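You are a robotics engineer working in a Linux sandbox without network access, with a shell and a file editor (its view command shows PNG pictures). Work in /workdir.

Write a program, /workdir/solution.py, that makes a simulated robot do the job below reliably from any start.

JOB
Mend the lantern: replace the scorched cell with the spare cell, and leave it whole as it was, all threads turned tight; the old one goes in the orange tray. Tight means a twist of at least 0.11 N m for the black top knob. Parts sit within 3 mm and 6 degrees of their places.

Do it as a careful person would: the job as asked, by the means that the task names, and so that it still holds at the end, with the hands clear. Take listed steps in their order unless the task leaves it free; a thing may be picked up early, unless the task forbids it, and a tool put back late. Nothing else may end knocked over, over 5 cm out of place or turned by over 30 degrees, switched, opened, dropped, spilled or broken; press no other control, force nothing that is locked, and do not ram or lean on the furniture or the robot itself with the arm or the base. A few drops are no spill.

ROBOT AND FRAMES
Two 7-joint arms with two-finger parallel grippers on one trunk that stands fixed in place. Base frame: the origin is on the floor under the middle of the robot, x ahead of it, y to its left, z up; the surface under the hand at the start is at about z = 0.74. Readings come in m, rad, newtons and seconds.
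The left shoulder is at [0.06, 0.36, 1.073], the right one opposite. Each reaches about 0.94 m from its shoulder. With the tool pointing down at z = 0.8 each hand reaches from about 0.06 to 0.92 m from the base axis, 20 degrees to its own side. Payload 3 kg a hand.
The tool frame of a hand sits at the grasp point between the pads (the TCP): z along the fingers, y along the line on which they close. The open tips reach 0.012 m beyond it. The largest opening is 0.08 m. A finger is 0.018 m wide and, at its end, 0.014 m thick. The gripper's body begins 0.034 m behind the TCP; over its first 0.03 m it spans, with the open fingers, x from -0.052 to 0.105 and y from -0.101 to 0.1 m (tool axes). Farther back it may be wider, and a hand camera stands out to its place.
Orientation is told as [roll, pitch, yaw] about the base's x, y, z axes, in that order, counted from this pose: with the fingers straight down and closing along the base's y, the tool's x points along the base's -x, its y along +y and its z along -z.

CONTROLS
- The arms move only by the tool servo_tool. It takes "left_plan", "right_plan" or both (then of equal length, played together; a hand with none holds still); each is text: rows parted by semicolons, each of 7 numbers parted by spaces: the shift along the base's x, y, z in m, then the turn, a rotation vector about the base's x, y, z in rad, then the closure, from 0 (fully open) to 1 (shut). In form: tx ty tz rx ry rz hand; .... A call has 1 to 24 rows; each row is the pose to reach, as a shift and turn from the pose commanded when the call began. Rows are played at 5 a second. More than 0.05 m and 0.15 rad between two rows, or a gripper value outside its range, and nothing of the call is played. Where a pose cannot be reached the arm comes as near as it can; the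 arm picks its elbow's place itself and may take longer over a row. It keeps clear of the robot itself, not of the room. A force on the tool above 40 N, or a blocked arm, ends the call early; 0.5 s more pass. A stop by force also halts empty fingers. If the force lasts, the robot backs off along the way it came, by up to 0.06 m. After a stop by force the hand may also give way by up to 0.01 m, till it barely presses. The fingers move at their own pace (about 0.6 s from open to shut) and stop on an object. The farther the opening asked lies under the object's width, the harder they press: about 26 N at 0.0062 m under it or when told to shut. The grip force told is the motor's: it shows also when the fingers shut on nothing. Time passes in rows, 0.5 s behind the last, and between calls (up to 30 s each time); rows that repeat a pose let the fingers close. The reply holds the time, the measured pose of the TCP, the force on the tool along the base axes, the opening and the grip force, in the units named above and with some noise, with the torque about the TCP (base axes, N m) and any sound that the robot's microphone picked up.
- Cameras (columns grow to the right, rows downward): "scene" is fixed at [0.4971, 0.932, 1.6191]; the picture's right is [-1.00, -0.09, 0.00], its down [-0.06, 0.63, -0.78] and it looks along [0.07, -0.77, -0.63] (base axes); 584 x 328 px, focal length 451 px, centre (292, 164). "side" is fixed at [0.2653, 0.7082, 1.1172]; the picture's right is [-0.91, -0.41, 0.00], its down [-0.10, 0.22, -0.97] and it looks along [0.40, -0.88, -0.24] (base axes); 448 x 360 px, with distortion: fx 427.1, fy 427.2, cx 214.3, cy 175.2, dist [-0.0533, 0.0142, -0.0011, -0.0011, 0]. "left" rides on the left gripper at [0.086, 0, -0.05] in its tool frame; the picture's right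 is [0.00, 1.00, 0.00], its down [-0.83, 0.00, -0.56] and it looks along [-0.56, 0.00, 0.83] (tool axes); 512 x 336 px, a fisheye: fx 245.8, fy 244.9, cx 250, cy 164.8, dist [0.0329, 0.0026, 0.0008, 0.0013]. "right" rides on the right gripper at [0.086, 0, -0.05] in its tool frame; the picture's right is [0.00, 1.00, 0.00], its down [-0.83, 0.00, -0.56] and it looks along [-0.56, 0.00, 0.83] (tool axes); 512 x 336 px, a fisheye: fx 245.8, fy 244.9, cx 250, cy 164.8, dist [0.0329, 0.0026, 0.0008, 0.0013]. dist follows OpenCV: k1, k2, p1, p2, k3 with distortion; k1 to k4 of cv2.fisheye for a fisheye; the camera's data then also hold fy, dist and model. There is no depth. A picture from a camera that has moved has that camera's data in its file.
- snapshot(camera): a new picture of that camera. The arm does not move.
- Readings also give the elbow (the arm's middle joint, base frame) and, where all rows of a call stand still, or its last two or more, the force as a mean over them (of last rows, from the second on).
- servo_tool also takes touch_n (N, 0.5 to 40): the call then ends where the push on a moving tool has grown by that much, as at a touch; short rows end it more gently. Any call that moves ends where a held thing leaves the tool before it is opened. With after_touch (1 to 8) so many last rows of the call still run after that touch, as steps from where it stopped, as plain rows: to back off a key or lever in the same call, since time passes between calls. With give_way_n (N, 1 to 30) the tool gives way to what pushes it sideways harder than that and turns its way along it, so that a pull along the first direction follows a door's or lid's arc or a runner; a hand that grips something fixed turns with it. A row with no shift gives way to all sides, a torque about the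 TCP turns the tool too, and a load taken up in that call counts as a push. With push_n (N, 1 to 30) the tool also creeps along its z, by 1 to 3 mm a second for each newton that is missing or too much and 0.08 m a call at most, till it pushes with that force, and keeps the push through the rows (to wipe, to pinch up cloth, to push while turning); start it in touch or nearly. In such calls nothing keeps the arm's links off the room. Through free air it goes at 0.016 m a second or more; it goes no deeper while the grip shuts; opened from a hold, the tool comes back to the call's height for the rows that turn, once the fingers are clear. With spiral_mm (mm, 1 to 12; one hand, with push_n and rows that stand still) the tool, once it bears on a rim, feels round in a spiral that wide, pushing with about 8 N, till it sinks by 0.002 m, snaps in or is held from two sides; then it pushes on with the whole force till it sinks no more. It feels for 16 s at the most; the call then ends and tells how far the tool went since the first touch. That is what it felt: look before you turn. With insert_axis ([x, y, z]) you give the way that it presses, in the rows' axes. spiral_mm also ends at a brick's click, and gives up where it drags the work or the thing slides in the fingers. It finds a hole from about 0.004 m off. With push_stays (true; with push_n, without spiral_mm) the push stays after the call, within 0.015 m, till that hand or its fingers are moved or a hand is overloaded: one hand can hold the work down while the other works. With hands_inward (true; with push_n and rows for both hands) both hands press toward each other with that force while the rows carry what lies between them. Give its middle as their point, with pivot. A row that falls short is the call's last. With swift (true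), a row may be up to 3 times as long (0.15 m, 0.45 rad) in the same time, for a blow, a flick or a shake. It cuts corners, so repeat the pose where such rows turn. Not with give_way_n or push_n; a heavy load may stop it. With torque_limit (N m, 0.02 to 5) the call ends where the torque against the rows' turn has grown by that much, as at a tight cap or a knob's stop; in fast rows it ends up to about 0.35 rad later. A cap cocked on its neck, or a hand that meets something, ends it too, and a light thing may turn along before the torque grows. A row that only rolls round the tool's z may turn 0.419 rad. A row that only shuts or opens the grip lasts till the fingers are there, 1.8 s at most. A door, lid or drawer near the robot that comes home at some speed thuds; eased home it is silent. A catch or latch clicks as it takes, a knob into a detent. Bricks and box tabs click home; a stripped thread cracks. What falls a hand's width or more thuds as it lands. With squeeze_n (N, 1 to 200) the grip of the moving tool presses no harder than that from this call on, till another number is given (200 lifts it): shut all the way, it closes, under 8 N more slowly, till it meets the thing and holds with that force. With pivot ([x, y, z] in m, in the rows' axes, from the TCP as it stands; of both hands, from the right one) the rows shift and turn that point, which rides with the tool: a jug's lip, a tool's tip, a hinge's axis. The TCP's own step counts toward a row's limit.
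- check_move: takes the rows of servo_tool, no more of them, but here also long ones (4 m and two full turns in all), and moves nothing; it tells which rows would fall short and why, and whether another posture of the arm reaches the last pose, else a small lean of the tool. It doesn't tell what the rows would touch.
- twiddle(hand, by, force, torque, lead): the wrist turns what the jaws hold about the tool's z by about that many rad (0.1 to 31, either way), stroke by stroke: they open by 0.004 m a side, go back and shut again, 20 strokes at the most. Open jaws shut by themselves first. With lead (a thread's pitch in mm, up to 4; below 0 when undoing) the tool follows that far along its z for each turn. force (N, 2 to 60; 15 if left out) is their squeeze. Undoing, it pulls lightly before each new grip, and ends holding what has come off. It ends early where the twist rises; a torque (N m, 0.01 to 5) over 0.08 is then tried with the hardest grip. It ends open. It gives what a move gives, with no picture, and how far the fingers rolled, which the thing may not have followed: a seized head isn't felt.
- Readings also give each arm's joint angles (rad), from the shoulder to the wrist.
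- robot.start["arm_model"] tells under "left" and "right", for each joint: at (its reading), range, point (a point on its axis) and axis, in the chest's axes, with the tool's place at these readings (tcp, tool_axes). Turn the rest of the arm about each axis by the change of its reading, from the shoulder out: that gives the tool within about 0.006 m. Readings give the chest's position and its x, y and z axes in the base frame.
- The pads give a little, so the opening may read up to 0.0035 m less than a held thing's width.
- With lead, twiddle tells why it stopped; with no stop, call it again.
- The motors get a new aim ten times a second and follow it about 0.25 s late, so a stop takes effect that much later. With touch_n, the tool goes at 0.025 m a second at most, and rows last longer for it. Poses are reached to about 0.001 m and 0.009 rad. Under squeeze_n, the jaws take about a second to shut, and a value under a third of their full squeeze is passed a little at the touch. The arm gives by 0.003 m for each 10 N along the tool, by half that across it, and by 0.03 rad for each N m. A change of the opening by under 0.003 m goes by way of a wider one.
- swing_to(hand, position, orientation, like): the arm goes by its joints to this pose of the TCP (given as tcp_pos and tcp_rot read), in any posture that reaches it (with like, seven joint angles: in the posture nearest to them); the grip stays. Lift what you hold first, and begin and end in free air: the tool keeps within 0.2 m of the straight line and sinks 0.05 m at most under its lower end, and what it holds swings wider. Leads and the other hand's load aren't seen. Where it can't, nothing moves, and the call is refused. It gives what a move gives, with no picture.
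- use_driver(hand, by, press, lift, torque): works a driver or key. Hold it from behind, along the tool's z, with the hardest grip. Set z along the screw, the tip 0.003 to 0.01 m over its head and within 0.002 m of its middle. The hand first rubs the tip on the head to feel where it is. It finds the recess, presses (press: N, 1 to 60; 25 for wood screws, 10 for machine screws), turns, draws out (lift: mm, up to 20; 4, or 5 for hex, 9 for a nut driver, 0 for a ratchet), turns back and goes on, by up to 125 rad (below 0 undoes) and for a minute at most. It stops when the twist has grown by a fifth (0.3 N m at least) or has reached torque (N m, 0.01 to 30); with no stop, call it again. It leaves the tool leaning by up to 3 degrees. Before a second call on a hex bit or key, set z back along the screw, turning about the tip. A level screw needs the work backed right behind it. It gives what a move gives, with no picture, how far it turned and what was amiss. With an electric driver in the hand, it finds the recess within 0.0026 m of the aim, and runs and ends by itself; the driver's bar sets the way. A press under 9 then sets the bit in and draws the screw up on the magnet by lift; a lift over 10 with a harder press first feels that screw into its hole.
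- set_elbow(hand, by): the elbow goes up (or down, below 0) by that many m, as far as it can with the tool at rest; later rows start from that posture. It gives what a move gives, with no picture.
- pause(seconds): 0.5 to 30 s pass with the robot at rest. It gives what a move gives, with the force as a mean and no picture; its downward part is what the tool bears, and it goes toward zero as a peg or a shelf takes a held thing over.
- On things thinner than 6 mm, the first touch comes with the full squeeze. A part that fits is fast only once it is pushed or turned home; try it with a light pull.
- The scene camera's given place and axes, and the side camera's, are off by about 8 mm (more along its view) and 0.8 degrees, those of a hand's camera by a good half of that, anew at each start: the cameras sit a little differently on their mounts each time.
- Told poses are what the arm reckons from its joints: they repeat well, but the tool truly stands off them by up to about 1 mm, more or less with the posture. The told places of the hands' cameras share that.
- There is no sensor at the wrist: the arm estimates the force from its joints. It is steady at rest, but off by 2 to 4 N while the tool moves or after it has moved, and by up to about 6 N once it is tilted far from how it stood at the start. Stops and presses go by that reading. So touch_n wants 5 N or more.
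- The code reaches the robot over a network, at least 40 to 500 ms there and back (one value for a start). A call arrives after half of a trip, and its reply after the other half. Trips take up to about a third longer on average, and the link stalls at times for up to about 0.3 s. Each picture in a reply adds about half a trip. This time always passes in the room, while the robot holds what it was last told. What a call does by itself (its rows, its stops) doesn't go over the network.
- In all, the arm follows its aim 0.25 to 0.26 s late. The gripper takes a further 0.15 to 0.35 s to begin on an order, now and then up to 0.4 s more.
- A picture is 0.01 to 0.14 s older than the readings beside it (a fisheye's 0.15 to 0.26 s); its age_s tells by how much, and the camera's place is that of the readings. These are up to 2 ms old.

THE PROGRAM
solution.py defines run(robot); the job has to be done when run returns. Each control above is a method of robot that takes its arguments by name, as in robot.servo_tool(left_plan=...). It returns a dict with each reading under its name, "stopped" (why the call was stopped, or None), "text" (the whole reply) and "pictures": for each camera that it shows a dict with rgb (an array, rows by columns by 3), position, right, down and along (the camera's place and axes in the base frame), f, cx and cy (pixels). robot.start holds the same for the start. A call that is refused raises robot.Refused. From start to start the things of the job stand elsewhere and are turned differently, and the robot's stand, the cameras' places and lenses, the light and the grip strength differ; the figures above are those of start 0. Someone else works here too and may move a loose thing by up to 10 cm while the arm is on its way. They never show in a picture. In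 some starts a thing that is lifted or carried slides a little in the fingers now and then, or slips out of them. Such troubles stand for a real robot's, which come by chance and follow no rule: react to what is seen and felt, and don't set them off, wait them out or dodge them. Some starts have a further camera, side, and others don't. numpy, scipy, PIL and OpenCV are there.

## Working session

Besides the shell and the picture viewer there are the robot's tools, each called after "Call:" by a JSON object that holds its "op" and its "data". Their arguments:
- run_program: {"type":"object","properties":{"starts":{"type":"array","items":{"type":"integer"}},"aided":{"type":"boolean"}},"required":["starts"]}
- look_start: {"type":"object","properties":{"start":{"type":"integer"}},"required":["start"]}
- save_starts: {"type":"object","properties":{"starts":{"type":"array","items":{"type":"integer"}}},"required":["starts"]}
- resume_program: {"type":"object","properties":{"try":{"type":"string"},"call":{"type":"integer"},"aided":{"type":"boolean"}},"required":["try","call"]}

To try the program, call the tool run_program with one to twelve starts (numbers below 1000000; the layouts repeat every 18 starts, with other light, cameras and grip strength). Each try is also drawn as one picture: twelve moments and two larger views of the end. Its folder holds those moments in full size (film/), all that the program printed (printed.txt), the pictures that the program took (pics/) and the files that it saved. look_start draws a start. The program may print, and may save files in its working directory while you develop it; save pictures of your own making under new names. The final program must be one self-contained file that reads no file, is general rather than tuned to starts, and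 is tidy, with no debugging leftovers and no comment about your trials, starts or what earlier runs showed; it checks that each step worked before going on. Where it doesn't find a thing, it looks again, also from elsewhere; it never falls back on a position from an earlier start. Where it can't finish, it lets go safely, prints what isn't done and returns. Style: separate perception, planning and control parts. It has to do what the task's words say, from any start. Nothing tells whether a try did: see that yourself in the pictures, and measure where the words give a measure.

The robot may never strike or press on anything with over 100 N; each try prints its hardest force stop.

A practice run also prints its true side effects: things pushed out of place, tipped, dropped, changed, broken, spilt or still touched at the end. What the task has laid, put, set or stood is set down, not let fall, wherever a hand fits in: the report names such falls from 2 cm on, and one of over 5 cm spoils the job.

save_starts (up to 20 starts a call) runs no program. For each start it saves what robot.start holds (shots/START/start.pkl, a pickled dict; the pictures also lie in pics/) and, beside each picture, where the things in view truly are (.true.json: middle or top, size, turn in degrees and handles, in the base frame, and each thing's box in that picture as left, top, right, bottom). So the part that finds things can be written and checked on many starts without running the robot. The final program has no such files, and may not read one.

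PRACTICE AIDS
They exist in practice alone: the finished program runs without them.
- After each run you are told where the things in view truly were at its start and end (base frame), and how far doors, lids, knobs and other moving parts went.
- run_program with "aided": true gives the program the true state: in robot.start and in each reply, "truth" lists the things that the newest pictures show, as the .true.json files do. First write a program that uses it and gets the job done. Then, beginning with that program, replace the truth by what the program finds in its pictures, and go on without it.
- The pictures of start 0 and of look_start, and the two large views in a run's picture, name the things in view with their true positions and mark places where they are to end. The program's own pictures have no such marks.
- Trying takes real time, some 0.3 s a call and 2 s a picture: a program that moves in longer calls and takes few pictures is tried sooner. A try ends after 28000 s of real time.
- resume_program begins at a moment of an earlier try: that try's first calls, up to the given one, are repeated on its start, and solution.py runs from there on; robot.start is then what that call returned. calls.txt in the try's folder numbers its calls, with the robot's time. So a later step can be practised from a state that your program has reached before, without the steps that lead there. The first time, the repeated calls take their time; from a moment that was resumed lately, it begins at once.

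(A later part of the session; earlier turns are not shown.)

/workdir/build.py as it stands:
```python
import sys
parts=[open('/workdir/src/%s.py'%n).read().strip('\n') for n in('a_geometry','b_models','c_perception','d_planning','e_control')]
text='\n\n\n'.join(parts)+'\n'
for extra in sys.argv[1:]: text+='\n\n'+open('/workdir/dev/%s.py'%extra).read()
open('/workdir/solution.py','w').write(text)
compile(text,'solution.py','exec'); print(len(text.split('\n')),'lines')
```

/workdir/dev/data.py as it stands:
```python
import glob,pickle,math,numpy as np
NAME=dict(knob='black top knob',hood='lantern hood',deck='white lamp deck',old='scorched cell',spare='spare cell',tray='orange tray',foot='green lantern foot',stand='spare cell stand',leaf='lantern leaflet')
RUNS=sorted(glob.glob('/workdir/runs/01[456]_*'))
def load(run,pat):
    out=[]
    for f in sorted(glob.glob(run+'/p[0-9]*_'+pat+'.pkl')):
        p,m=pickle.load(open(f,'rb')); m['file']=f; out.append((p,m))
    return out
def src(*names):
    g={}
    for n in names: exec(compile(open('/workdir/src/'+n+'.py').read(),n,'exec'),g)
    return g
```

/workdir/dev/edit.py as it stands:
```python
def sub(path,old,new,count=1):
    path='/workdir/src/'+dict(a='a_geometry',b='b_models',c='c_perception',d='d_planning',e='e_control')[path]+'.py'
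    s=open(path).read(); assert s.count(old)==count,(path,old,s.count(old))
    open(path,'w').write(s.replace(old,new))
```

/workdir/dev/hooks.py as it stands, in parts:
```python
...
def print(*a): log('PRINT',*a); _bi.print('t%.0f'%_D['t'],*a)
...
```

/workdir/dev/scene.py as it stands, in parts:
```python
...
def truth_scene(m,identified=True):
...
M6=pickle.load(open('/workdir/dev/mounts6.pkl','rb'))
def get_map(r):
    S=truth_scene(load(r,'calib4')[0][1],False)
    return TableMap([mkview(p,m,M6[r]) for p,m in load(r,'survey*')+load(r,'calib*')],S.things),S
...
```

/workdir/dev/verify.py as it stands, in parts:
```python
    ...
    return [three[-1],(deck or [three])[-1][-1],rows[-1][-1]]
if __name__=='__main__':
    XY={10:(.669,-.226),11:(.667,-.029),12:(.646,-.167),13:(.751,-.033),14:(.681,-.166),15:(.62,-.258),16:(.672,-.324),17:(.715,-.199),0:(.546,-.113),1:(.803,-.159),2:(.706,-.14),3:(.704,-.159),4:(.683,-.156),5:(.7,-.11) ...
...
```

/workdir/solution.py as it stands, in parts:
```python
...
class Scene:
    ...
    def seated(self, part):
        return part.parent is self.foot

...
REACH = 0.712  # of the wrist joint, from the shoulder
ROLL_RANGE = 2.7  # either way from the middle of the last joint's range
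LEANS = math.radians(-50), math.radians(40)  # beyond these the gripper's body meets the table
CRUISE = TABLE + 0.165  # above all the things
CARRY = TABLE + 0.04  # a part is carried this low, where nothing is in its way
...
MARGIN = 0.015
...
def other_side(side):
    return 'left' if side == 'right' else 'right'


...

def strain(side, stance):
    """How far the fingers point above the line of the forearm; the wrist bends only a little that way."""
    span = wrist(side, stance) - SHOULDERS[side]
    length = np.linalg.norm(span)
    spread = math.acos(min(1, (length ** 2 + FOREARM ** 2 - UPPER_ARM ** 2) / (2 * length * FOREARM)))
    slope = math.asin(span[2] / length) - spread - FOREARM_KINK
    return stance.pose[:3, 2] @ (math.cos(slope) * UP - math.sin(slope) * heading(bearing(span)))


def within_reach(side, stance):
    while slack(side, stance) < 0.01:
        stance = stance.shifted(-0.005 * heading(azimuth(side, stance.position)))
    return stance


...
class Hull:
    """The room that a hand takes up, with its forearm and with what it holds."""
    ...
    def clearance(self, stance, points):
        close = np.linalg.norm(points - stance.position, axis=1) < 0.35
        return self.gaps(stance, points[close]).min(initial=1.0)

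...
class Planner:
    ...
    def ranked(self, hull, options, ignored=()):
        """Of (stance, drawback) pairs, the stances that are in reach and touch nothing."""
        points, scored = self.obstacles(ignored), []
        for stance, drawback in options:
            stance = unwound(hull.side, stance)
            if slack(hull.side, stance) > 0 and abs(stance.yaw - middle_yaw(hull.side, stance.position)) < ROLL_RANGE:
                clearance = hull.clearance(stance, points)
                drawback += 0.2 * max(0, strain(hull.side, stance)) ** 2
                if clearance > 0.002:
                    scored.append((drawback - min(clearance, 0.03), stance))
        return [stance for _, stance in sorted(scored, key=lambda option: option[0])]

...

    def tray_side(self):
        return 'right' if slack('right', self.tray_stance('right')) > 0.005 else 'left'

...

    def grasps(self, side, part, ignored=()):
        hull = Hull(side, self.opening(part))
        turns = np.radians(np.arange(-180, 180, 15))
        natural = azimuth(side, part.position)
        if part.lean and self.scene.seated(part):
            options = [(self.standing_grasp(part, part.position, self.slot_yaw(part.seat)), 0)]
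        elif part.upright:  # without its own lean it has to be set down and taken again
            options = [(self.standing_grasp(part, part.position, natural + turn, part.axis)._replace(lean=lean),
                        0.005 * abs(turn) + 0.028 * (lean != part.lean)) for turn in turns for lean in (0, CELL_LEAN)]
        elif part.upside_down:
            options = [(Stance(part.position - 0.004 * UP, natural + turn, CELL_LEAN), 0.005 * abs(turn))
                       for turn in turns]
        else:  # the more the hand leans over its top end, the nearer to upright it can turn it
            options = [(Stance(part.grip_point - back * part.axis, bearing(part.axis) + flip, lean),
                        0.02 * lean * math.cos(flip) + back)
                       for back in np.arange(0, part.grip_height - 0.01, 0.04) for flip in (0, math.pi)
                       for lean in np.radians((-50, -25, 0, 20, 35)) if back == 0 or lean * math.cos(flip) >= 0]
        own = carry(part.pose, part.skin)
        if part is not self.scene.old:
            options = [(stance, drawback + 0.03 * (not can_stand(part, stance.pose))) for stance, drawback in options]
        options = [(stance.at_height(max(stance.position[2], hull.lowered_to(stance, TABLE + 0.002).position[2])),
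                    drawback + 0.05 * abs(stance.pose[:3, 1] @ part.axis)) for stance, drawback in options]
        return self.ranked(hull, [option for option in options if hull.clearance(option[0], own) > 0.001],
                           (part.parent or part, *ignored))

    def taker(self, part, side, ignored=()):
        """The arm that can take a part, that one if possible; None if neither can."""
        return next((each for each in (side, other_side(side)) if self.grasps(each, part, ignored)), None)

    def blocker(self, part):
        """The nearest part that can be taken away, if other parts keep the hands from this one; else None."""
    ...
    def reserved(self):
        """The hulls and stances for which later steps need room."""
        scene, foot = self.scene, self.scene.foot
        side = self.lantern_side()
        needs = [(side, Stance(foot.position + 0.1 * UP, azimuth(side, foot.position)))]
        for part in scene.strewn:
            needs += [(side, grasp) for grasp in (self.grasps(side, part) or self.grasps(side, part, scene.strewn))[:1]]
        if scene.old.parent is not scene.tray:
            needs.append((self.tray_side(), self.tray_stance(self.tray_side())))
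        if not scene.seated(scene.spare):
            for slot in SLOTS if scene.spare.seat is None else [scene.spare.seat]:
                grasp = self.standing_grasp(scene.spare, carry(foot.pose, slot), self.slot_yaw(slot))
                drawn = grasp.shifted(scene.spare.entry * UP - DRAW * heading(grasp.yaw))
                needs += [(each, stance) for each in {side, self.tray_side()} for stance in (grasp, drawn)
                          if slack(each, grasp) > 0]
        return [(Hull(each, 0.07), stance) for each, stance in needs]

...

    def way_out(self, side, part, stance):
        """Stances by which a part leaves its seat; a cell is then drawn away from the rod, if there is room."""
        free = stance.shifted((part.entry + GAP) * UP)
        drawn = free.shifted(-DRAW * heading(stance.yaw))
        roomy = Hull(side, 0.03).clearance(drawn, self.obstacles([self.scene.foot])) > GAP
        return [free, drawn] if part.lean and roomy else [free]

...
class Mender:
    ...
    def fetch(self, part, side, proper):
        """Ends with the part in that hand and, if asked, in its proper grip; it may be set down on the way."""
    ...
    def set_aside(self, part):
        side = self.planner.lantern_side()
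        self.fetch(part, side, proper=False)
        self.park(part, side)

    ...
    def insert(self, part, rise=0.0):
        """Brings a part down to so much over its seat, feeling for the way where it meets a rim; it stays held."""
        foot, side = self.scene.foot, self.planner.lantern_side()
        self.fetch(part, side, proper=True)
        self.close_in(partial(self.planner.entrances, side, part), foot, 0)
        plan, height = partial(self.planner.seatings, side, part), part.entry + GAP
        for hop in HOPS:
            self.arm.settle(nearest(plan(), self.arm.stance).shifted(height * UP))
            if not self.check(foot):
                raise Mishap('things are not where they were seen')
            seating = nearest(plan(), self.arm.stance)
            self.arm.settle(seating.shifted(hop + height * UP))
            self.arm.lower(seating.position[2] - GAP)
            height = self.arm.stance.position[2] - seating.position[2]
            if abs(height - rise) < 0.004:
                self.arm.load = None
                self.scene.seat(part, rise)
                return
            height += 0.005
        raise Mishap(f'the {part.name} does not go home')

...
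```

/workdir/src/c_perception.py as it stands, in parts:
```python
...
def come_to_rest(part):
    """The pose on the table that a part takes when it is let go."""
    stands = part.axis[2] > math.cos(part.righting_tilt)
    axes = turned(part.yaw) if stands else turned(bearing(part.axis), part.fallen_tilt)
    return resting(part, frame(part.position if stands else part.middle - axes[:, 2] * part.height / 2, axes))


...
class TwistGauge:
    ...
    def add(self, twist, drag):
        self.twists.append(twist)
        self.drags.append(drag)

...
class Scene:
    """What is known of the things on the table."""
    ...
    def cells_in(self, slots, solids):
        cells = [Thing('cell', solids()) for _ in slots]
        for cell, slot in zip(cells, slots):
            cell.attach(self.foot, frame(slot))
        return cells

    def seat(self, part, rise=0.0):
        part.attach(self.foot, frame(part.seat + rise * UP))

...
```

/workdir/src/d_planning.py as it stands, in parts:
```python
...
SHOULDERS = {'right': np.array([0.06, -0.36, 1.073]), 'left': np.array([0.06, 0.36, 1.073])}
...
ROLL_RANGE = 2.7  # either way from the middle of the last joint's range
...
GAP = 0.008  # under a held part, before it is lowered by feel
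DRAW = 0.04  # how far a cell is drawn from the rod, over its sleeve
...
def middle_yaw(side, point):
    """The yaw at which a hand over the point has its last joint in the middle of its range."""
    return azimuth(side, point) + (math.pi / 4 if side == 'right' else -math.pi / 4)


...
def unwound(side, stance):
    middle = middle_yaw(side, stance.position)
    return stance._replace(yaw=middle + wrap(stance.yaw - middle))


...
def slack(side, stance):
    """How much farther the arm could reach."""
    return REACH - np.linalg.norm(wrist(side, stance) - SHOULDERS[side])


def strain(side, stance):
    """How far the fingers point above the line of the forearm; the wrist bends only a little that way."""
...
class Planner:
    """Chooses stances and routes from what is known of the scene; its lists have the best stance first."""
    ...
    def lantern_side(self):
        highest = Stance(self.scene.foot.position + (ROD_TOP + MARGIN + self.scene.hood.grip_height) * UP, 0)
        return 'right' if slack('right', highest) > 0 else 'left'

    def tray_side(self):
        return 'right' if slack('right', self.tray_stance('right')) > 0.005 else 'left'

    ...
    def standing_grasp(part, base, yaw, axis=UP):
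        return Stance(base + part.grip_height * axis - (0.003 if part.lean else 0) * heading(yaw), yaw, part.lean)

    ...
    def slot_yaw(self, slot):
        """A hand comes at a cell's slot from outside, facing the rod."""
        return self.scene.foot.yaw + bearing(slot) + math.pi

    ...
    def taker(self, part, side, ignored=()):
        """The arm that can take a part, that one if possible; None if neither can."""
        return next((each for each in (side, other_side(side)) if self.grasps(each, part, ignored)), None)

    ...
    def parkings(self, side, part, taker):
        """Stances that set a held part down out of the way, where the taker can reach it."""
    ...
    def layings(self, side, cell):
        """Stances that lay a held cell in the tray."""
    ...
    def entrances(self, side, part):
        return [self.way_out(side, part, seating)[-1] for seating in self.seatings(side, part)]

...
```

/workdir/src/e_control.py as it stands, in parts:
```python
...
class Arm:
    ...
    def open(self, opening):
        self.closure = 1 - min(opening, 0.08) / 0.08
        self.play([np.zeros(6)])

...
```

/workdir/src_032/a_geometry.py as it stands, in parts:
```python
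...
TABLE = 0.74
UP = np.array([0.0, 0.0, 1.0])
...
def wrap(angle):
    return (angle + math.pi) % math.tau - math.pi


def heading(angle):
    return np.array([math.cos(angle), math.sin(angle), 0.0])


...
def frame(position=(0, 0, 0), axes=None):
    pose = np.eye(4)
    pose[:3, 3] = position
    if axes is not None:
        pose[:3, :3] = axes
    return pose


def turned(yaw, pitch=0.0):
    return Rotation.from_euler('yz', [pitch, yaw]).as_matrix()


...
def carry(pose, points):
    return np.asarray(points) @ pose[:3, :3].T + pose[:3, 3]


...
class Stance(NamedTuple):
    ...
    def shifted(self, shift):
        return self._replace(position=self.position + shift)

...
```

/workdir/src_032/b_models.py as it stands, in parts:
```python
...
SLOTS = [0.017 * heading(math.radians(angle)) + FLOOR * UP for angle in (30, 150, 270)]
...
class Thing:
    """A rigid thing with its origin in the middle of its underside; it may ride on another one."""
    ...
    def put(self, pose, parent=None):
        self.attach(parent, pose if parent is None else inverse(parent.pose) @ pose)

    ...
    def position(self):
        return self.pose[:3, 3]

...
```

```bash
cd /workdir/dev; cat > t20.py <<'E'
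from scene import *
done={}
for r in RUNS:
    n=int(r.split('start')[1])%18
    if n in done or r not in M6: continue
    S=truth_scene(load(r,'calib4')[0][1],False); done[n]=S
for n in sorted(done):
    S=done[n]; P=Planner(S); out='L%-2d foot(%.2f %.2f y%4.0f) spare(%.2f %.2f) tray(%.2f %.2f) %s/%s'%(n,*S.foot.position[:2],math.degrees(S.foot.yaw),*S.spare.position[:2],*S.tray.position[:2],P.lantern_side()[0],P.tray_side()[0])
    g=P.standing_grasp(S.spare,carry(S.foot.pose,SLOTS[2]),P.slot_yaw(SLOTS[2])); d=g.shifted((S.spare.entry+GAP)*UP-DRAW*heading(g.yaw))
    for side in SHOULDERS:
        u=unwound(side,g); out+=' | %s roll%5.2f slack%6.3f/%6.3f strain%5.2f/%5.2f'%(side[0],u.yaw-middle_yaw(side,u.position),slack(side,g),slack(side,d),strain(side,g),strain(side,d))
    print(out)
import pickle,glob
s=pickle.load(open(glob.glob('/workdir/shots/*/start.pkl')[0],'rb'))
print([j['range'] for j in s['arm_model']['right']['joints']] if 'joints' in s['arm_model']['right'] else s['arm_model']['right'])
E
OMP_NUM_THREADS=1 python t20.py; cat ../src/c_perception.py | sed -n 400,660p
```

```text
L0  foot(0.55 -0.11 y-142) spare(0.67 0.00) tray(0.83 0.17) r/l | r roll-2.20 slack 0.253/ 0.255 strain-0.34/-0.44 | l roll 0.64 slack 0.221/ 0.269 strain 0.27/ 0.29
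L1  foot(0.80 -0.16 y -75) spare(0.58 -0.27) tray(0.82 0.04) r/r | r roll-0.79 slack 0.134/ 0.181 strain 0.08/ 0.12 | l roll 1.67 slack-0.037/-0.011 strain-0.65/-0.68
L2  foot(0.71 -0.14 y-125) spare(0.79 -0.26) tray(0.83 0.17) r/l | r roll-1.75 slack 0.175/ 0.198 strain-0.16/-0.21 | l roll 0.84 slack 0.088/ 0.135 strain-0.04/ 0.02
L3  foot(0.70 -0.16 y-146) spare(0.83 -0.19) tray(0.88 0.02) r/l | r roll-2.09 slack 0.142/ 0.149 strain-0.42/-0.48 | l roll 0.48 slack 0.074/ 0.118 strain-0.11/-0.06
L4  foot(0.68 -0.16 y-113) spare(0.81 -0.14) tray(0.83 0.17) r/l | r roll-1.52 slack 0.219/ 0.252 strain 0.05/ 0.01 | l roll 1.08 slack 0.092/ 0.136 strain-0.06/-0.01
L5  foot(0.70 -0.11 y-141) spare(0.75 -0.47) tray(0.83 0.07) r/r | r roll-2.07 slack 0.130/ 0.138 strain-0.42/-0.48 | l roll 0.52 slack 0.104/ 0.149 strain-0.02/ 0.02
L6  foot(0.67 -0.04 y-169) spare(0.66 -0.38) tray(0.83 0.12) r/l | r roll-2.67 slack 0.049/ 0.033 strain-0.80/-0.85 | l roll-0.04 slack 0.138/ 0.168 strain-0.15/-0.17
L7  foot(0.75 -0.12 y-104) spare(0.76 -0.26) tray(0.83 0.07) r/r | r roll-1.37 slack 0.153/ 0.191 strain-0.01/-0.01 | l roll 1.16 slack 0.053/ 0.096 strain-0.19/-0.13
L8  foot(0.77 -0.21 y -76) spare(0.76 -0.31) tray(0.83 0.02) r/r | r roll-0.75 slack 0.175/ 0.223 strain 0.18/ 0.21 | l roll 1.72 slack-0.044/-0.019 strain-0.66/-0.69
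L9  foot(0.81 -0.16 y -59) spare(0.82 -0.39) tray(0.83 0.07) r/r | r roll-0.50 slack 0.128/ 0.173 strain 0.04/ 0.07 | l roll 1.96 slack-0.071/-0.057 strain-0.72/-0.74
L10 foot(0.67 -0.23 y-101) spare(0.76 -0.28) tray(0.83 -0.03) r/r | r roll-1.21 slack 0.266/ 0.310 strain 0.29/ 0.27 | l roll 1.37 slack 0.043/ 0.081 strain-0.28/-0.24
L11 foot(0.67 -0.03 y -93) spare(0.72 -0.11) tray(0.83 0.17) r/l | r roll-1.35 slack 0.195/ 0.234 strain 0.09/ 0.08 | l roll 1.32 slack 0.169/ 0.209 strain 0.05/ 0.05
L12 foot(0.65 -0.17 y -68) spare(0.78 -0.26) tray(0.86 -0.10) r/r | r roll-0.72 slack 0.280/ 0.329 strain 0.40/ 0.40 | l roll 1.93 slack 0.052/ 0.068 strain-0.49/-0.51
L13 foot(0.75 -0.03 y -56) spare(0.76 -0.19) tray(0.83 0.17) r/l | r roll-0.63 slack 0.138/ 0.185 strain 0.08/ 0.12 | l roll 1.92 slack 0.046/ 0.062 strain-0.50/-0.52
L14 foot(0.68 -0.17 y -27) spare(0.55 -0.30) tray(0.83 0.07) r/r | r roll 0.04 slack 0.218/ 0.247 strain-0.00/-0.05 | l roll 2.61 slack-0.063/-0.077 strain-0.85/-0.85
L15 foot(0.62 -0.26 y -86) spare(0.65 -0.39) tray(0.81 -0.25) r/r | r roll-0.90 slack 0.324/ 0.374 strain 0.48/ 0.48 | l roll 1.71 slack 0.030/ 0.055 strain-0.45/-0.44
L16 foot(0.67 -0.32 y -61) spare(0.70 -0.15) tray(0.83 -0.03) r/r | r roll-0.32 slack 0.274/ 0.317 strain 0.29/ 0.26 | l roll 2.15 slack-0.104/-0.099 strain-0.76/-0.78
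L17 foot(0.72 -0.20 y -69) spare(0.78 -0.28) tray(0.83 0.07) r/r | r roll-0.66 slack 0.224/ 0.272 strain 0.28/ 0.29 | l roll 1.88 slack-0.014/ 0.004 strain-0.69/-0.65
{'at': [0.01169, -0.32585, -0.00384, 2.44241, -0.00157, 1.02521, 0.00855], 'range': [[-2.86234, 2.86234], [-1.72788, 1.72788], [-2.86234, 2.86234], [0.10472, 3.03687], [-2.86234, 2.86234], [-0.57596, 3.12414], [-3.64774, 2.07694]], 'point': [[0.06, -0.36, 0.0], [0.06, -0.36, 0.0], [-0.0412, -0.3612, 0.2994], [0.037, -0.3606, 0.3258], [0.408, -0.3575, 0.197], [0.408, -0.3575, 0.197], [0.496, -0.3567, 0.09]], 'axis': [[0.0, 0.0, 1.0], [-0.0116, 0.9999, 0.0], [-0.3201, -0.0037, 0.9474], [-0.008, 1.0, 0.0012], [0.8547, 0.0075, -0.519], [-0.0088, 1.0, -0.0002], [-0.0001, -0.0002, -1.0]], 'slides': [False, False, False, False, False, False, False], 'tcp': [0.496, -0.3567, -0.01], 'tool_axes': [[-1.0, -0.0003, 0.0001], [-0.0003, 1.0, -0.0002], [-0.0001, -0.0002, -1.0]]}
    pose, scores = part.pose, []
    for view in views:
        fit([view], things, part, (0.001, 0.001, 0.001, 0, 0, 0), windows=(4, 2))
        scores.append(likeness(view, things, part))
        part.put(pose, part.parent)
    return sorted(scores)[-2]


def sightings(views, things, part, allowed):
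    """Points at which the rays of two views meet that go through patches of a part's colours."""
    sights = [(view, view.rays(pixel)) for view in views for pixel in blobs(view, things, part, allowed)[:3]]
    points = []
    for (view, ray), (other, other_ray) in itertools.combinations(sights, 2):
        eye, other_eye = view.pose[:3, 3], other.pose[:3, 3]
        lengths = np.linalg.lstsq(np.column_stack([ray, -other_ray]), other_eye - eye, rcond=None)[0]
        first, second = eye + lengths[0] * ray, other_eye + lengths[1] * other_ray
        point = (first + second) / 2
        if (view is not other and np.linalg.norm(first - second) < 0.03 and -0.01 < point[2] - TABLE < 0.16
                and all(np.linalg.norm(point - known) > 0.02 for known in points)):
            points.append(point)
    return points[:4]


def settle_on_table(part):
    """Makes a pose exact that is about one of standing or lying on the table, and tells whether it is."""
    tilt = min((tilt for _, tilt in part.rests), key=lambda rest: abs(rest - math.acos(np.clip(part.axis[2], -1, 1))))
    axes = turned(bearing(part.axis), tilt)
    pose = resting(part, frame(part.middle - axes[:, 2] * part.height / 2, axes))
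    ends = np.outer((0, part.height), UP)
    if np.abs(carry(pose, ends) - carry(part.pose, ends)).max() > 0.003:
        return False
    part.put(pose)
    return True


def study(views, things, part, allowed):
    """Searches several views for a part, however it has come to rest; if it is not there, nothing changes."""
    before = part.parent, part.local
    part.put(frame())
    guesses = []
    for point, axes in itertools.product(sightings(views, things, part, allowed), ATTITUDES):
        part.put(frame(point - axes[:, 2] * part.solids[0].high / 2, axes))
        guesses.append((shift_to_match(views, things, part, lattice(0.015, 7, 3)), part.pose))
    best = SURE, None
    for _, pose in sorted(guesses, key=lambda guess: -guess[0])[:8]:
        part.put(pose)
        shift_to_match(views, things, part, lattice(0.006, 7, 3))
        fit(views, things, part, (0.01, 0.01, 0.01, 0.3, 0.3, 0), pose[:3, :3], windows=(10, 7, 5, 3, 2))
        odds = 1 if settle_on_table(part) else 0.9 * (resting(part, part.pose)[2, 3] < part.position[2] + 0.003)
        best = max(best, (odds * support(views, things, part), part.pose), key=lambda found: found[0])
    part.attach(*(before if best[1] is None else (None, best[1])))
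    return best[1] is not None


def fit_held(view, things, part):
    """Measures how a part sits between the fingers; if it cannot be made out, nothing changes."""
    before, across = part.pose, view.hand.pose[:3, 1]
    axes = np.column_stack([np.cross(across, part.axis), across, part.axis])
    spread = 0.0015, 0.0005, 0.005, 0.002, 0.25 * part.height, 0
    for sag in (0, 0.005, 0.01, 0.015):
        part.put(frame(-sag * UP) @ before, part.parent)
        fit([view], things, part, spread, Rotation.from_matrix(axes).as_matrix(), windows=(12, 6, 3, 2))
        if likeness(view, things, part) > SURE:
            return True
    part.put(before, part.parent)
    return False


class TwistGauge:
    """Judges how tight the knob is, from the twist and from how far the lantern turned along at each notch.

    The twist reading is noisy and has an offset, which the first, freely running notches reveal. A lantern
    that is pressed on the table turns along only at about twice the twist that is asked for.
    """

    def __init__(self):
        self.twists, self.drags = [], []

    def add(self, twist, drag):
        self.twists.append(twist)
        self.drags.append(drag)

    def twist(self, notches=5):
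        return np.mean(self.twists[-notches:]) - np.mean(self.twists[:6])

    @property
    def tight(self):
        turns_along = sum(drag > NOTCH / 3 for drag in self.drags[-5:]) >= 3
        keeps_turning = sum(self.drags[-7:]) > 5 * NOTCH
        fingers_slip = self.twist(9) > 1.9 * TIGHT
        return (turns_along and self.twist() > TIGHT) or keeps_turning or fingers_slip


def largest_patch(mask, least_width):
    patches = ndimage.label(ndimage.binary_opening(mask, np.ones((least_width, least_width))))[0]
    return patches == 1 + np.argmax(np.bincount(patches.ravel(), minlength=2)[1:])


class TableMap:
    """Where the table is bare, and how high the things may be that stand on the rest of it."""
    STEP = 0.01
    CLUTTER_HEIGHT = 0.03
    LEAFLET_SLOPE = 1.7

    def __init__(self, views, things):
        xs, ys = (np.arange(low, high, self.STEP) for low, high in WORK_AREA.T)
        places = np.stack(np.meshgrid(xs, ys, [TABLE], indexing='ij'), -1)[:, :, 0]
        seen, bare, white = np.zeros((3, len(xs), len(ys)), bool)
        for view in views:
            pixels = view.project(places)
            shown = view.cast(things, pixels.reshape(-1, 2))[1].reshape(seen.shape) == OTHER
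            seen |= shown
            bare |= shown & (sample(view.colours[BARE], pixels) > 0.5)
            white |= shown & (sample(view.colours[WHITE], pixels) > 0.5)
        for thing in things:
            if thing.known:
                bare |= thing.distance(places) < 0.015
        corners = cv2.convexHull(np.argwhere(largest_patch(bare, 4))[:, ::-1].astype(np.int32))
        top = cv2.fillConvexPoly(np.zeros(seen.shape, np.uint8), corners, 1)
        self.table = ndimage.binary_erosion(top, iterations=3)
        paper = largest_patch(ndimage.binary_closing(white, np.ones((3, 3))) & ~bare & self.table, 3)
        leaflet = np.maximum.accumulate(paper, axis=0) & ~bare
        clutter = ndimage.binary_opening(seen & ~bare & self.table, np.ones((2, 2)))
        leaflet_depth = self.STEP * leaflet.cumsum(axis=0) * leaflet
        heights = np.maximum(self.CLUTTER_HEIGHT * clutter, self.LEAFLET_SLOPE * leaflet_depth)
        self.points = (places + np.minimum(heights, 0.3)[..., None] * UP)[heights > 0]
        self.table &= ~leaflet
        free = self.table & seen & (heights == 0)
        self.room = self.STEP * ndimage.distance_transform_edt(np.pad(free, 1))[1:-1, 1:-1]

    def read(self, layer, points):
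        cells = np.round((points[..., :2] - WORK_AREA[0]) / self.STEP).astype(int)
        inside = ((cells >= 0) & (cells < layer.shape)).all(axis=-1)
        cells = cells * inside[..., None]
        return layer[cells[..., 0], cells[..., 1]] * inside

    def covers(self, points):
        return self.read(self.table, points)

    def room_at(self, points):
        """The distance to the table's edge, or to the nearest thing that has no model."""
        return self.read(self.room, points)


class Scene:
    """What is known of the things on the table."""

    def __init__(self):
        self.foot = Foot()
        self.tray = Thing('tray', tray_solids(), [(yaw, 0) for yaw in np.arange(8) * math.pi / 8])
        self.knob = Part('knob', knob_solids(), 0.124 * UP, ROD_TOP - 0.124, 0.017)
        self.hood = Part('hood', hood_solids(), FLOOR * UP, ROD_TOP - FLOOR, 0.095)
        self.deck = Part('lamp deck', deck_solids(), 0.079 * UP, ROD_TOP - 0.079, 0.024, fallen_tilt=2.06)
        self.old = Part('scorched cell', scorched_cell_solids(), None, SLEEVE_TOP - FLOOR, 0.051, CELL_LEAN)
        self.spare = Part('spare cell', good_cell_solids(), None, SLEEVE_TOP - FLOOR, 0.051, CELL_LEAN)
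        self.parts = [self.knob, self.hood, self.deck, self.old, self.spare]
        self.cells = self.cells_in(SLOTS, unknown_cell_solids)
        self.map = None
        for part in (self.knob, self.hood, self.deck):
            self.seat(part)

    @property
    def things(self):
        return [self.foot, self.tray] + self.parts + self.cells

    @property
    def loose(self):
        """The things whose place on the table is known."""
        return [thing for thing in self.things if thing.known and thing.parent is None]

    @property
    def strewn(self):
        return [thing for thing in self.loose if thing in self.parts]

    def cells_in(self, slots, solids):
        cells = [Thing('cell', solids()) for _ in slots]
        for cell, slot in zip(cells, slots):
            cell.attach(self.foot, frame(slot))
        return cells

    def seat(self, part, rise=0.0):
        part.attach(self.foot, frame(part.seat + rise * UP))

    def seated(self, part):
        return part.parent is self.foot

    def in_tray(self, part):
        return (np.abs(carry(inverse(self.tray.pose), part.middle)[:2]) < TRAY_SIZE[:2] / 2).all()

    def possible(self, points):
        """At which of these points a thing may be found."""
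        if self.map:
            return self.map.covers(points)
        return ((points[..., :2] > WORK_AREA[0]) & (points[..., :2] < WORK_AREA[1])).all(axis=-1)

    def refresh(self, view):
        """Measures the loose things that the view shows well, also where they have been moved."""
        for thing in self.loose:
            was = thing.middle
            if np.linalg.norm(was - view.pose[:3, 3]) < 0.4 and visibility(view, self.things, thing) > 0.6:
                if not follow(view, self.things, thing):
                    find(view, self.things, thing,
                         lambda points: self.possible(points) & (np.linalg.norm(points - was, axis=-1) < 0.15))

    def confirm(self, view, thing):
        """Measures a thing, and tells whether it is about where it was thought to be."""
        if thing.parent is None:
            return thing.known and follow(view, self.things, thing)
        return follow(view, self.things, thing.parent) and likeness(view, self.things, thing) > SURE

    def spot(self, view, thing):
        """Looks for a thing where it was, and all over the table."""
        return self.confirm(view, thing) or find(view, self.things, thing, self.possible)

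    def trace(self, views, part):
        """Looks for a part where it was, in its seat, and anywhere else; two views have to agree."""
        if len(views) < 2:
            return False
        if part.known and support(views, self.things, part) > SURE:
            return True
        if part.seat is not None and self.foot.known:
            before = part.parent, part.local
            for rise in (0, THREAD_LEAD * THREAD_ANGLE)[:1 + (part is self.knob)]:
                self.seat(part, rise)
                if support(views, self.things, part) > SURE:
                    return True
            part.attach(*before)
        return len(views) > 2 and study(views, self.things, part, self.possible)

    def hangs(self, view, lift):
        """Tells whether the view shows the lantern lifted by that much, rather than on the table."""
        standing, scores = self.foot.pose, []
        for height in (lift, 0):
            self.foot.put(frame(height * UP) @ standing)
            fit([view], self.things, self.foot, (0.001, 0.001, 0, 0, 0, 0.1), windows=(4, 2))
            scores.append(likeness(view, self.things, self.foot))
        self.foot.put(standing)
        return scores[0] > scores[1]

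    def identify(self, view):
        """Tells whether the view shows two good cells and a scorched one, and notes which is which."""
        cells = self.cells_in(SLOTS, good_cell_solids)
        things = [self.foot] + cells
        scores = []
        for cell in cells:
            inside, colours, _ = template(view, things, cell)
            if len(inside) < 12:
                return False
            scores.append(agreement(view, inside, colours, inside[:0], np.zeros((1, 2)))[0])
        worst, second, _ = np.argsort(scores)
        if scores[worst] > 0.2 or scores[second] < 0.4:
            return False
        self.old.seat = self.spare.seat = SLOTS[worst]
        self.seat(self.old)
        self.cells = cells[:worst] + cells[worst + 1:]
        return True
```

```bash
cd /workdir/dev; cat > t21.py <<'E'
from scene import *
S=Scene(); P=Planner(S)
def ease(side,slot):
    g=P.standing_grasp(S.spare,carry(S.foot.pose,slot),P.slot_yaw(slot)); d=g.shifted((S.spare.entry+GAP)*UP-DRAW*heading(g.yaw))
    roll=ROLL_RANGE-abs(wrap(g.yaw-middle_yaw(side,g.position)))
    return min(slack(side,g),slack(side,d),.1*roll,.1*(.6-strain(side,g)))
for yaw in range(-200,20,20):
    print('yaw',yaw)
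    for y in (0.05,-0.03,-0.1,-0.18,-0.26,-0.34):
        out='  y%5.2f '%y
        for x in (.5,.55,.6,.65,.7,.75,.8,.84):
            S.foot.put(frame([x,y,TABLE],turned(math.radians(yaw))))
            r,l=ease('right',SLOTS[2]),ease('left',SLOTS[2])
            out+=' '+('R' if r>.015 else 'L' if l>.015 else 'r' if r>0 else 'l' if l>0 else '.')
        print(out)
E
OMP_NUM_THREADS=1 python t21.py | paste - - - - - - - | awk -F'\t' '{print $1; for(i=2;i<=NF;i++) printf "%s |", $i; print ""}'; grep -l . /workdir/runs/03[23]*/log.txt | head -30 >/dev/null; cat /workdir/shots/*/*scene*.true.json | head -c 2500; ls /workdir/shots | wc -l
```

```text
yaw -200
  y 0.05  L L L L L L . . |  y-0.03  L L L L L l . . |  y-0.10  L L L L L . . . |  y-0.18  L L L L . . . . |  y-0.26  L L L . . . . . |  y-0.34  L l . . . . . . |
yaw -180
  y 0.05  L L L L L L L . |  y-0.03  L L L L L L l . |  y-0.10  L L L L L L . . |  y-0.18  L L L L L r . . |  y-0.26  L L L L R R r . |  y-0.34  R R R R R R R . |
yaw -160
  y 0.05  L L L L L L L L |  y-0.03  L L L R R L L l |  y-0.10  L R R R R R l . |  y-0.18  R R R R R R R . |  y-0.26  R R R R R R R R |  y-0.34  R R R R R R R R |
yaw -140
  y 0.05  R R R R R L L L |  y-0.03  R R R R R R L L |  y-0.10  R R R R R R R r |  y-0.18  R R R R R R R R |  y-0.26  R R R R R R R R |  y-0.34  R R R R R R R R |
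yaw -120
  y 0.05  R R R R R R L L |  y-0.03  R R R R R R R R |  y-0.10  R R R R R R R R |  y-0.18  R R R R R R R R |  y-0.26  R R R R R R R R |  y-0.34  L R R R R R R R |
yaw -100
  y 0.05  R R R R R R R L |  y-0.03  R R R R R R R R |  y-0.10  R R R R R R R R |  y-0.18  R R R R R R R R |  y-0.26  L L R R R R R R |  y-0.34  L L r R R R R R |
yaw -80
  y 0.05  R R R R R R R R |  y-0.03  R R R R R R R R |  y-0.10  L R R R R R R R |  y-0.18  L L L R R R R R |  y-0.26  L L L R R R R R |  y-0.34  l . r R R R R R |
yaw -60
  y 0.05  R R R R R R R R |  y-0.03  L R R R R R R R |  y-0.10  L L R R R R R R |  y-0.18  L L L R R R R R |  y-0.26  L r R R R R R R |  y-0.34  r r R R R R R R |
yaw -40
  y 0.05  R R R R R R R R |  y-0.03  L R R R R R R R |  y-0.10  L R R R R R R R |  y-0.18  r R R R R R R R |  y-0.26  R R R R R R R R |  y-0.34  R R R R R R R R |
yaw -20
  y 0.05  R R R R R R R . |  y-0.03  R R R R R R R R |  y-0.10  R R R R R R R R |  y-0.18  R R R R R R R R |  y-0.26  R R R R R R R R |  y-0.34  R R R R R R R R |
yaw 0
  y 0.05  R R R R R R r . |  y-0.03  R R R R R R R . |  y-0.10  R R R R R R R r |  y-0.18  R R R R R R R r |  y-0.26  R R R R R R R r |  y-0.34  R R R R R R R r |
18cat: '/workdir/shots/*/*scene*.true.json': No such file or directory
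```

View /workdir/runs/033_start114/film/08_558s.png

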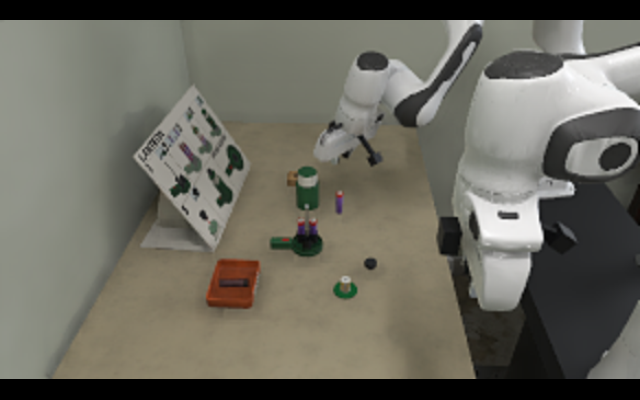

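```bash
cd /workdir/dev; cat edit.py; cat > e33.py <<'E'
from edit import sub
sub('d','''ROLL_RANGE = 2.7  # either way from the middle of the last joint's range
''','''ROLL_RANGE = 2.7  # either way from the middle of the last joint's range
BEND_RANGE = 0.65  # of the fingers above the line of the forearm
''')
sub('d','''def strain(side, stance):''','''def roll_slack(side, stance):
    """How much farther the last joint could turn."""
    return ROLL_RANGE - abs(wrap(stance.yaw - middle_yaw(side, stance.position)))


def strain(side, stance):''')
sub('d','''def within_reach(side, stance):''','''def leeway(side, stance):
    """How far the arm keeps from its limits of reach, roll and bend, as a length; more than a margin is no gain."""
    return min(MARGIN, slack(side, stance), 0.1 * roll_slack(side, stance), 0.1 * (BEND_RANGE - strain(side, stance)))


def within_reach(side, stance):''')
sub('d','''            if slack(hull.side, stance) > 0 and abs(stance.yaw - middle_yaw(hull.side, stance.position)) < ROLL_RANGE:
''','''            if slack(hull.side, stance) > 0 and roll_slack(hull.side, stance) > 0:
''')
sub('d','''    def tray_side(self):''','''    def slot_side(self, slot, side):
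        """The arm that has more leeway at a cell's slot; the given one if both have enough."""
        stances = self.slot_stances(slot)
        return max(side, other_side(side), key=lambda each: min(leeway(each, stance) for stance in stances))

    def seater(self, part):
        """The arm that puts a part into the lantern."""
        return self.slot_side(part.seat, self.lantern_side()) if part.lean else self.lantern_side()

    def tray_side(self):''')
sub('d','''    def grasps(self, side, part, ignored=()):''','''    def slot_stances(self, slot):
        """About how a hand stands when it holds a cell in a slot, and when it has drawn it out."""
        cell = self.scene.spare
        grasp = self.standing_grasp(cell, carry(self.scene.foot.pose, slot), self.slot_yaw(slot))
        return grasp, grasp.shifted(cell.entry * UP - DRAW * heading(grasp.yaw))

    def grasps(self, side, part, ignored=()):''')
sub('d','''        """The arm that can take a part, that one if possible; None if neither can."""
''','''        """The arm that can take a part, that one if possible; None if neither can."""
        if part.lean and self.scene.seated(part):
            side = self.slot_side(part.seat, side)
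''')
sub('d','''                grasp = self.standing_grasp(scene.spare, carry(foot.pose, slot), self.slot_yaw(slot))
                drawn = grasp.shifted(scene.spare.entry * UP - DRAW * heading(grasp.yaw))
                needs += [(each, stance) for each in {side, self.tray_side()} for stance in (grasp, drawn)
                          if slack(each, grasp) > 0]
''','''                sides = {self.slot_side(slot, each) for each in (side, self.tray_side())}
                needs += [(each, stance) for each in sides for stance in self.slot_stances(slot)
                          if slack(each, stance) > 0]
''')
sub('d','''    def way_out(self, side, part, stance):''','''    def intruders(self, side, part):
        """The parts that lie where the leaning hand has to be when it puts a cell in."""
        if not part.lean:
            return []
        hull, grasp = Hull(side, 0.03), self.slot_stances(part.seat)[0]
        return [other for other in self.scene.strewn
                if other is not part and hull.clearance(grasp, carry(other.pose, other.skin)) < GAP / 2]

    def way_out(self, side, part, stance):''')
sub('e','''        foot, side = self.scene.foot, self.planner.lantern_side()
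        self.fetch(part, side, proper=True)
''','''        foot, side = self.scene.foot, self.planner.seater(part)
        for intruder in self.planner.intruders(side, part):
            self.set_aside(intruder)
        self.fetch(part, side, proper=True)
''')
E
python e33.py && cd .. && python build.py && awk 'length>120' solution.py; diff solution.py solution_032.py | head -120
```

```text
def sub(path,old,new,count=1):
    path='/workdir/src/'+dict(a='a_geometry',b='b_models',c='c_perception',d='d_planning',e='e_control')[path]+'.py'
    s=open(path).read(); assert s.count(old)==count,(path,old,s.count(old))
    open(path,'w').write(s.replace(old,new))
1998 lines
1033d1032
< BEND_RANGE = 0.65  # of the fingers above the line of the forearm
1080,1084d1078
< def roll_slack(side, stance):
<     """How much farther the last joint could turn."""
<     return ROLL_RANGE - abs(wrap(stance.yaw - middle_yaw(side, stance.position)))
< 
< 
1094,1098d1087
< def leeway(side, stance):
<     """How far the arm keeps from its limits of reach, roll and bend, as a length; more than a margin is no gain."""
<     return min(MARGIN, slack(side, stance), 0.1 * roll_slack(side, stance), 0.1 * (BEND_RANGE - strain(side, stance)))
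< 
< 
1182c1171
<             if slack(hull.side, stance) > 0 and roll_slack(hull.side, stance) > 0:
---
>             if slack(hull.side, stance) > 0 and abs(stance.yaw - middle_yaw(hull.side, stance.position)) < ROLL_RANGE:
1227,1235d1215
<     def slot_side(self, slot, side):
<         """The arm that has more leeway at a cell's slot; the given one if both have enough."""
<         stances = self.slot_stances(slot)
<         return max(side, other_side(side), key=lambda each: min(leeway(each, stance) for stance in stances))
< 
<     def seater(self, part):
<         """The arm that puts a part into the lantern."""
<         return self.slot_side(part.seat, self.lantern_side()) if part.lean else self.lantern_side()
< 
1264,1269d1243
<     def slot_stances(self, slot):
<         """About how a hand stands when it holds a cell in a slot, and when it has drawn it out."""
<         cell = self.scene.spare
<         grasp = self.standing_grasp(cell, carry(self.scene.foot.pose, slot), self.slot_yaw(slot))
<         return grasp, grasp.shifted(cell.entry * UP - DRAW * heading(grasp.yaw))
< 
1297,1298d1270
<         if part.lean and self.scene.seated(part):
<             side = self.slot_side(part.seat, side)
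1328,1330c1300,1303
<                 sides = {self.slot_side(slot, each) for each in (side, self.tray_side())}
<                 needs += [(each, stance) for each in sides for stance in self.slot_stances(slot)
<                           if slack(each, stance) > 0]
---
>                 grasp = self.standing_grasp(scene.spare, carry(foot.pose, slot), self.slot_yaw(slot))
>                 drawn = grasp.shifted(scene.spare.entry * UP - DRAW * heading(grasp.yaw))
>                 needs += [(each, stance) for each in {side, self.tray_side()} for stance in (grasp, drawn)
>                           if slack(each, grasp) > 0]
1384,1391d1356
<     def intruders(self, side, part):
<         """The parts that lie where the leaning hand has to be when it puts a cell in."""
<         if not part.lean:
<             return []
<         hull, grasp = Hull(side, 0.03), self.slot_stances(part.seat)[0]
<         return [other for other in self.scene.strewn
<                 if other is not part and hull.clearance(grasp, carry(other.pose, other.skin)) < GAP / 2]
< 
1835,1837c1800
<         foot, side = self.scene.foot, self.planner.seater(part)
<         for intruder in self.planner.intruders(side, part):
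<             self.set_aside(intruder)
---
>         foot, side = self.scene.foot, self.planner.lantern_side()
```

```bash
cd /workdir/dev; cat > t22.py <<'E'
from scene import *
import time,sys
def hold(S,part,st):
    h=Thing('hand',[]); h.put(st.pose); part.put(part.pose,h); return h
def fetch(S,P,part,side,proper,out):
    for _ in range(5):
        tk=P.taker(part,side)
        if tk is None: raise RuntimeError('no taker '+part.name)
        g=P.grasps(tk,part); h=hold(S,part,g[0])
        if tk==side and (not proper or g[0].lean==part.lean): return h
        k=P.parkings(tk,part,side)
        if not k: raise RuntimeError('no parking '+part.name)
        h.put(k[0].pose); part.put(come_to_rest(part)); out+=['[%s %s>%s via %s]'%(part.name[:5],tk[0],side[0],part.position[:2].round(2))]
    raise RuntimeError('loop '+part.name)
def job(S,out):
    P=Planner(S); side=P.lantern_side(); ts=P.tray_side(); out+=[side[0],ts[0]]
    for part in(S.knob,S.hood,S.deck):
        h=fetch(S,P,part,side,False,out); k=P.parkings(side,part,side); h.put(k[0].pose); part.put(come_to_rest(part))
    S.cells=S.cells_in(SLOTS[:2],good_cell_solids); S.old.seat=S.spare.seat=SLOTS[2]; S.seat(S.old)
    h=fetch(S,P,S.old,ts,False,out); l=P.layings(ts,S.old); h.put(l[0].pose); S.old.put(come_to_rest(S.old),S.tray)
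    for part in(S.spare,S.deck,S.hood,S.knob):
        se=P.seater(part); it=P.intruders(se,part)
        if it: out+=['INTRUDER',it[0].name]
        if part is S.spare: out+=['seat',se[0]]
        h=fetch(S,P,part,se,True,out); e=P.entrances(se,part)
        if not e: raise RuntimeError('no entrance '+part.name)
        S.seat(part)
if __name__=='__main__':
  done=set()
  for r in RUNS:
    n=int(r.split('start')[1])%18
    if n in done or r not in M6: continue
    done.add(n); mp,_=get_map(r)
    for dy in(-12,0,12):
        S=truth_scene(load(r,'calib4')[0][1],False); S.map=mp
        S.foot.put(frame(S.foot.position,turned(S.foot.yaw+math.radians(dy))))
        out=['L%d'%n,dy]
        try: job(S,out)
        except Exception as e: out+=['FAIL',repr(e)]
        print(*out,flush=True)
E
OMP_NUM_THREADS=1 timeout 550 python t22.py
```

```text
L0 -12 r l seat r
L0 0 r l seat r
L0 12 r l seat r
L9 -12 r r seat r
L9 0 r r seat r
L9 12 r r seat r
L1 -12 r r seat r
L1 0 r r seat r
L1 12 r r seat r
L10 -12 r r seat r
L10 0 r r seat r
L10 12 r r seat r
L11 -12 r l seat r
L11 0 r l seat r
L11 12 r l seat r
L12 -12 r r seat r
L12 0 r r seat r
L12 12 r r seat r
L13 -12 r l seat r
L13 0 r l seat r
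L13 12 r l seat r
L14 -12 r r seat r
L14 0 r r seat r
L14 12 r r seat r
L2 -12 r l seat r
L2 0 r l seat r
L2 12 r l seat r
L3 -12 r l seat r
L3 0 r l seat r
L3 12 r l seat r
L4 -12 r l seat r [spare r>r via [ 0.52 -0.14]]
L4 0 r l seat r [spare r>r via [ 0.64 -0.34]]
L4 12 r l seat r [spare r>r via [ 0.7  -0.44]]
L6 -12 r l seat l [spare r>l via [0.68 0.18]]
L6 0 r l seat l [spare r>l via [ 0.52 -0.1 ]]
L6 12 r l seat r
L7 -12 r r seat r
L7 0 r r seat r
L7 12 r r seat r
L8 -12 r r seat r
L8 0 r r seat r
L8 12 r r seat r
L15 -12 r r seat r
L15 0 r r seat r
L15 12 r r seat r
L16 -12 r r seat r
L16 0 r r seat r
L16 12 r r seat r
L17 -12 r r seat r
L17 0 r r seat r
L17 12 r r seat r
L5 -12 r r seat r
L5 0 r r seat r
L5 12 r r seat r
```

```bash
cd /workdir; python build.py hooks; cat dev/brief.py
```

```text
2091 lines
import sys,re
for d in sys.argv[1:]:
    print('==',d); L=open(d+'/log.txt').read().split('\n'); w=[]; mode=''
    for l in L:
        m=re.search(r'watch_lantern -> (\S+) undone(\S+) Tz(\S+) F\[.*?, .*?, (.*?)\]',l)
        if m:
            y=re.search(r'y(\S+)/(\S+) cpu',l)
            w.append('%.2f%s'%(float(m[1]),'(u%s T%s %s)'%(m[2],m[3],re.search(r'rel(\S+)',l)[1]) if mode=='t' else '')); last=y and y[2]
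            continue
        if re.search(r'look p|grip |fit_held True|lower |approach|check .*-> True|  ! stopped in row \d+ \(\w+ hand\): the force on the tool changed| pick | insert | park ',l): continue
        if w: print('     ',' '.join(w),'yaw',last); w=[]
        if 'tighten' in l: mode='t'
        if 'straighten' in l: mode=''
        print(l[:210])
```

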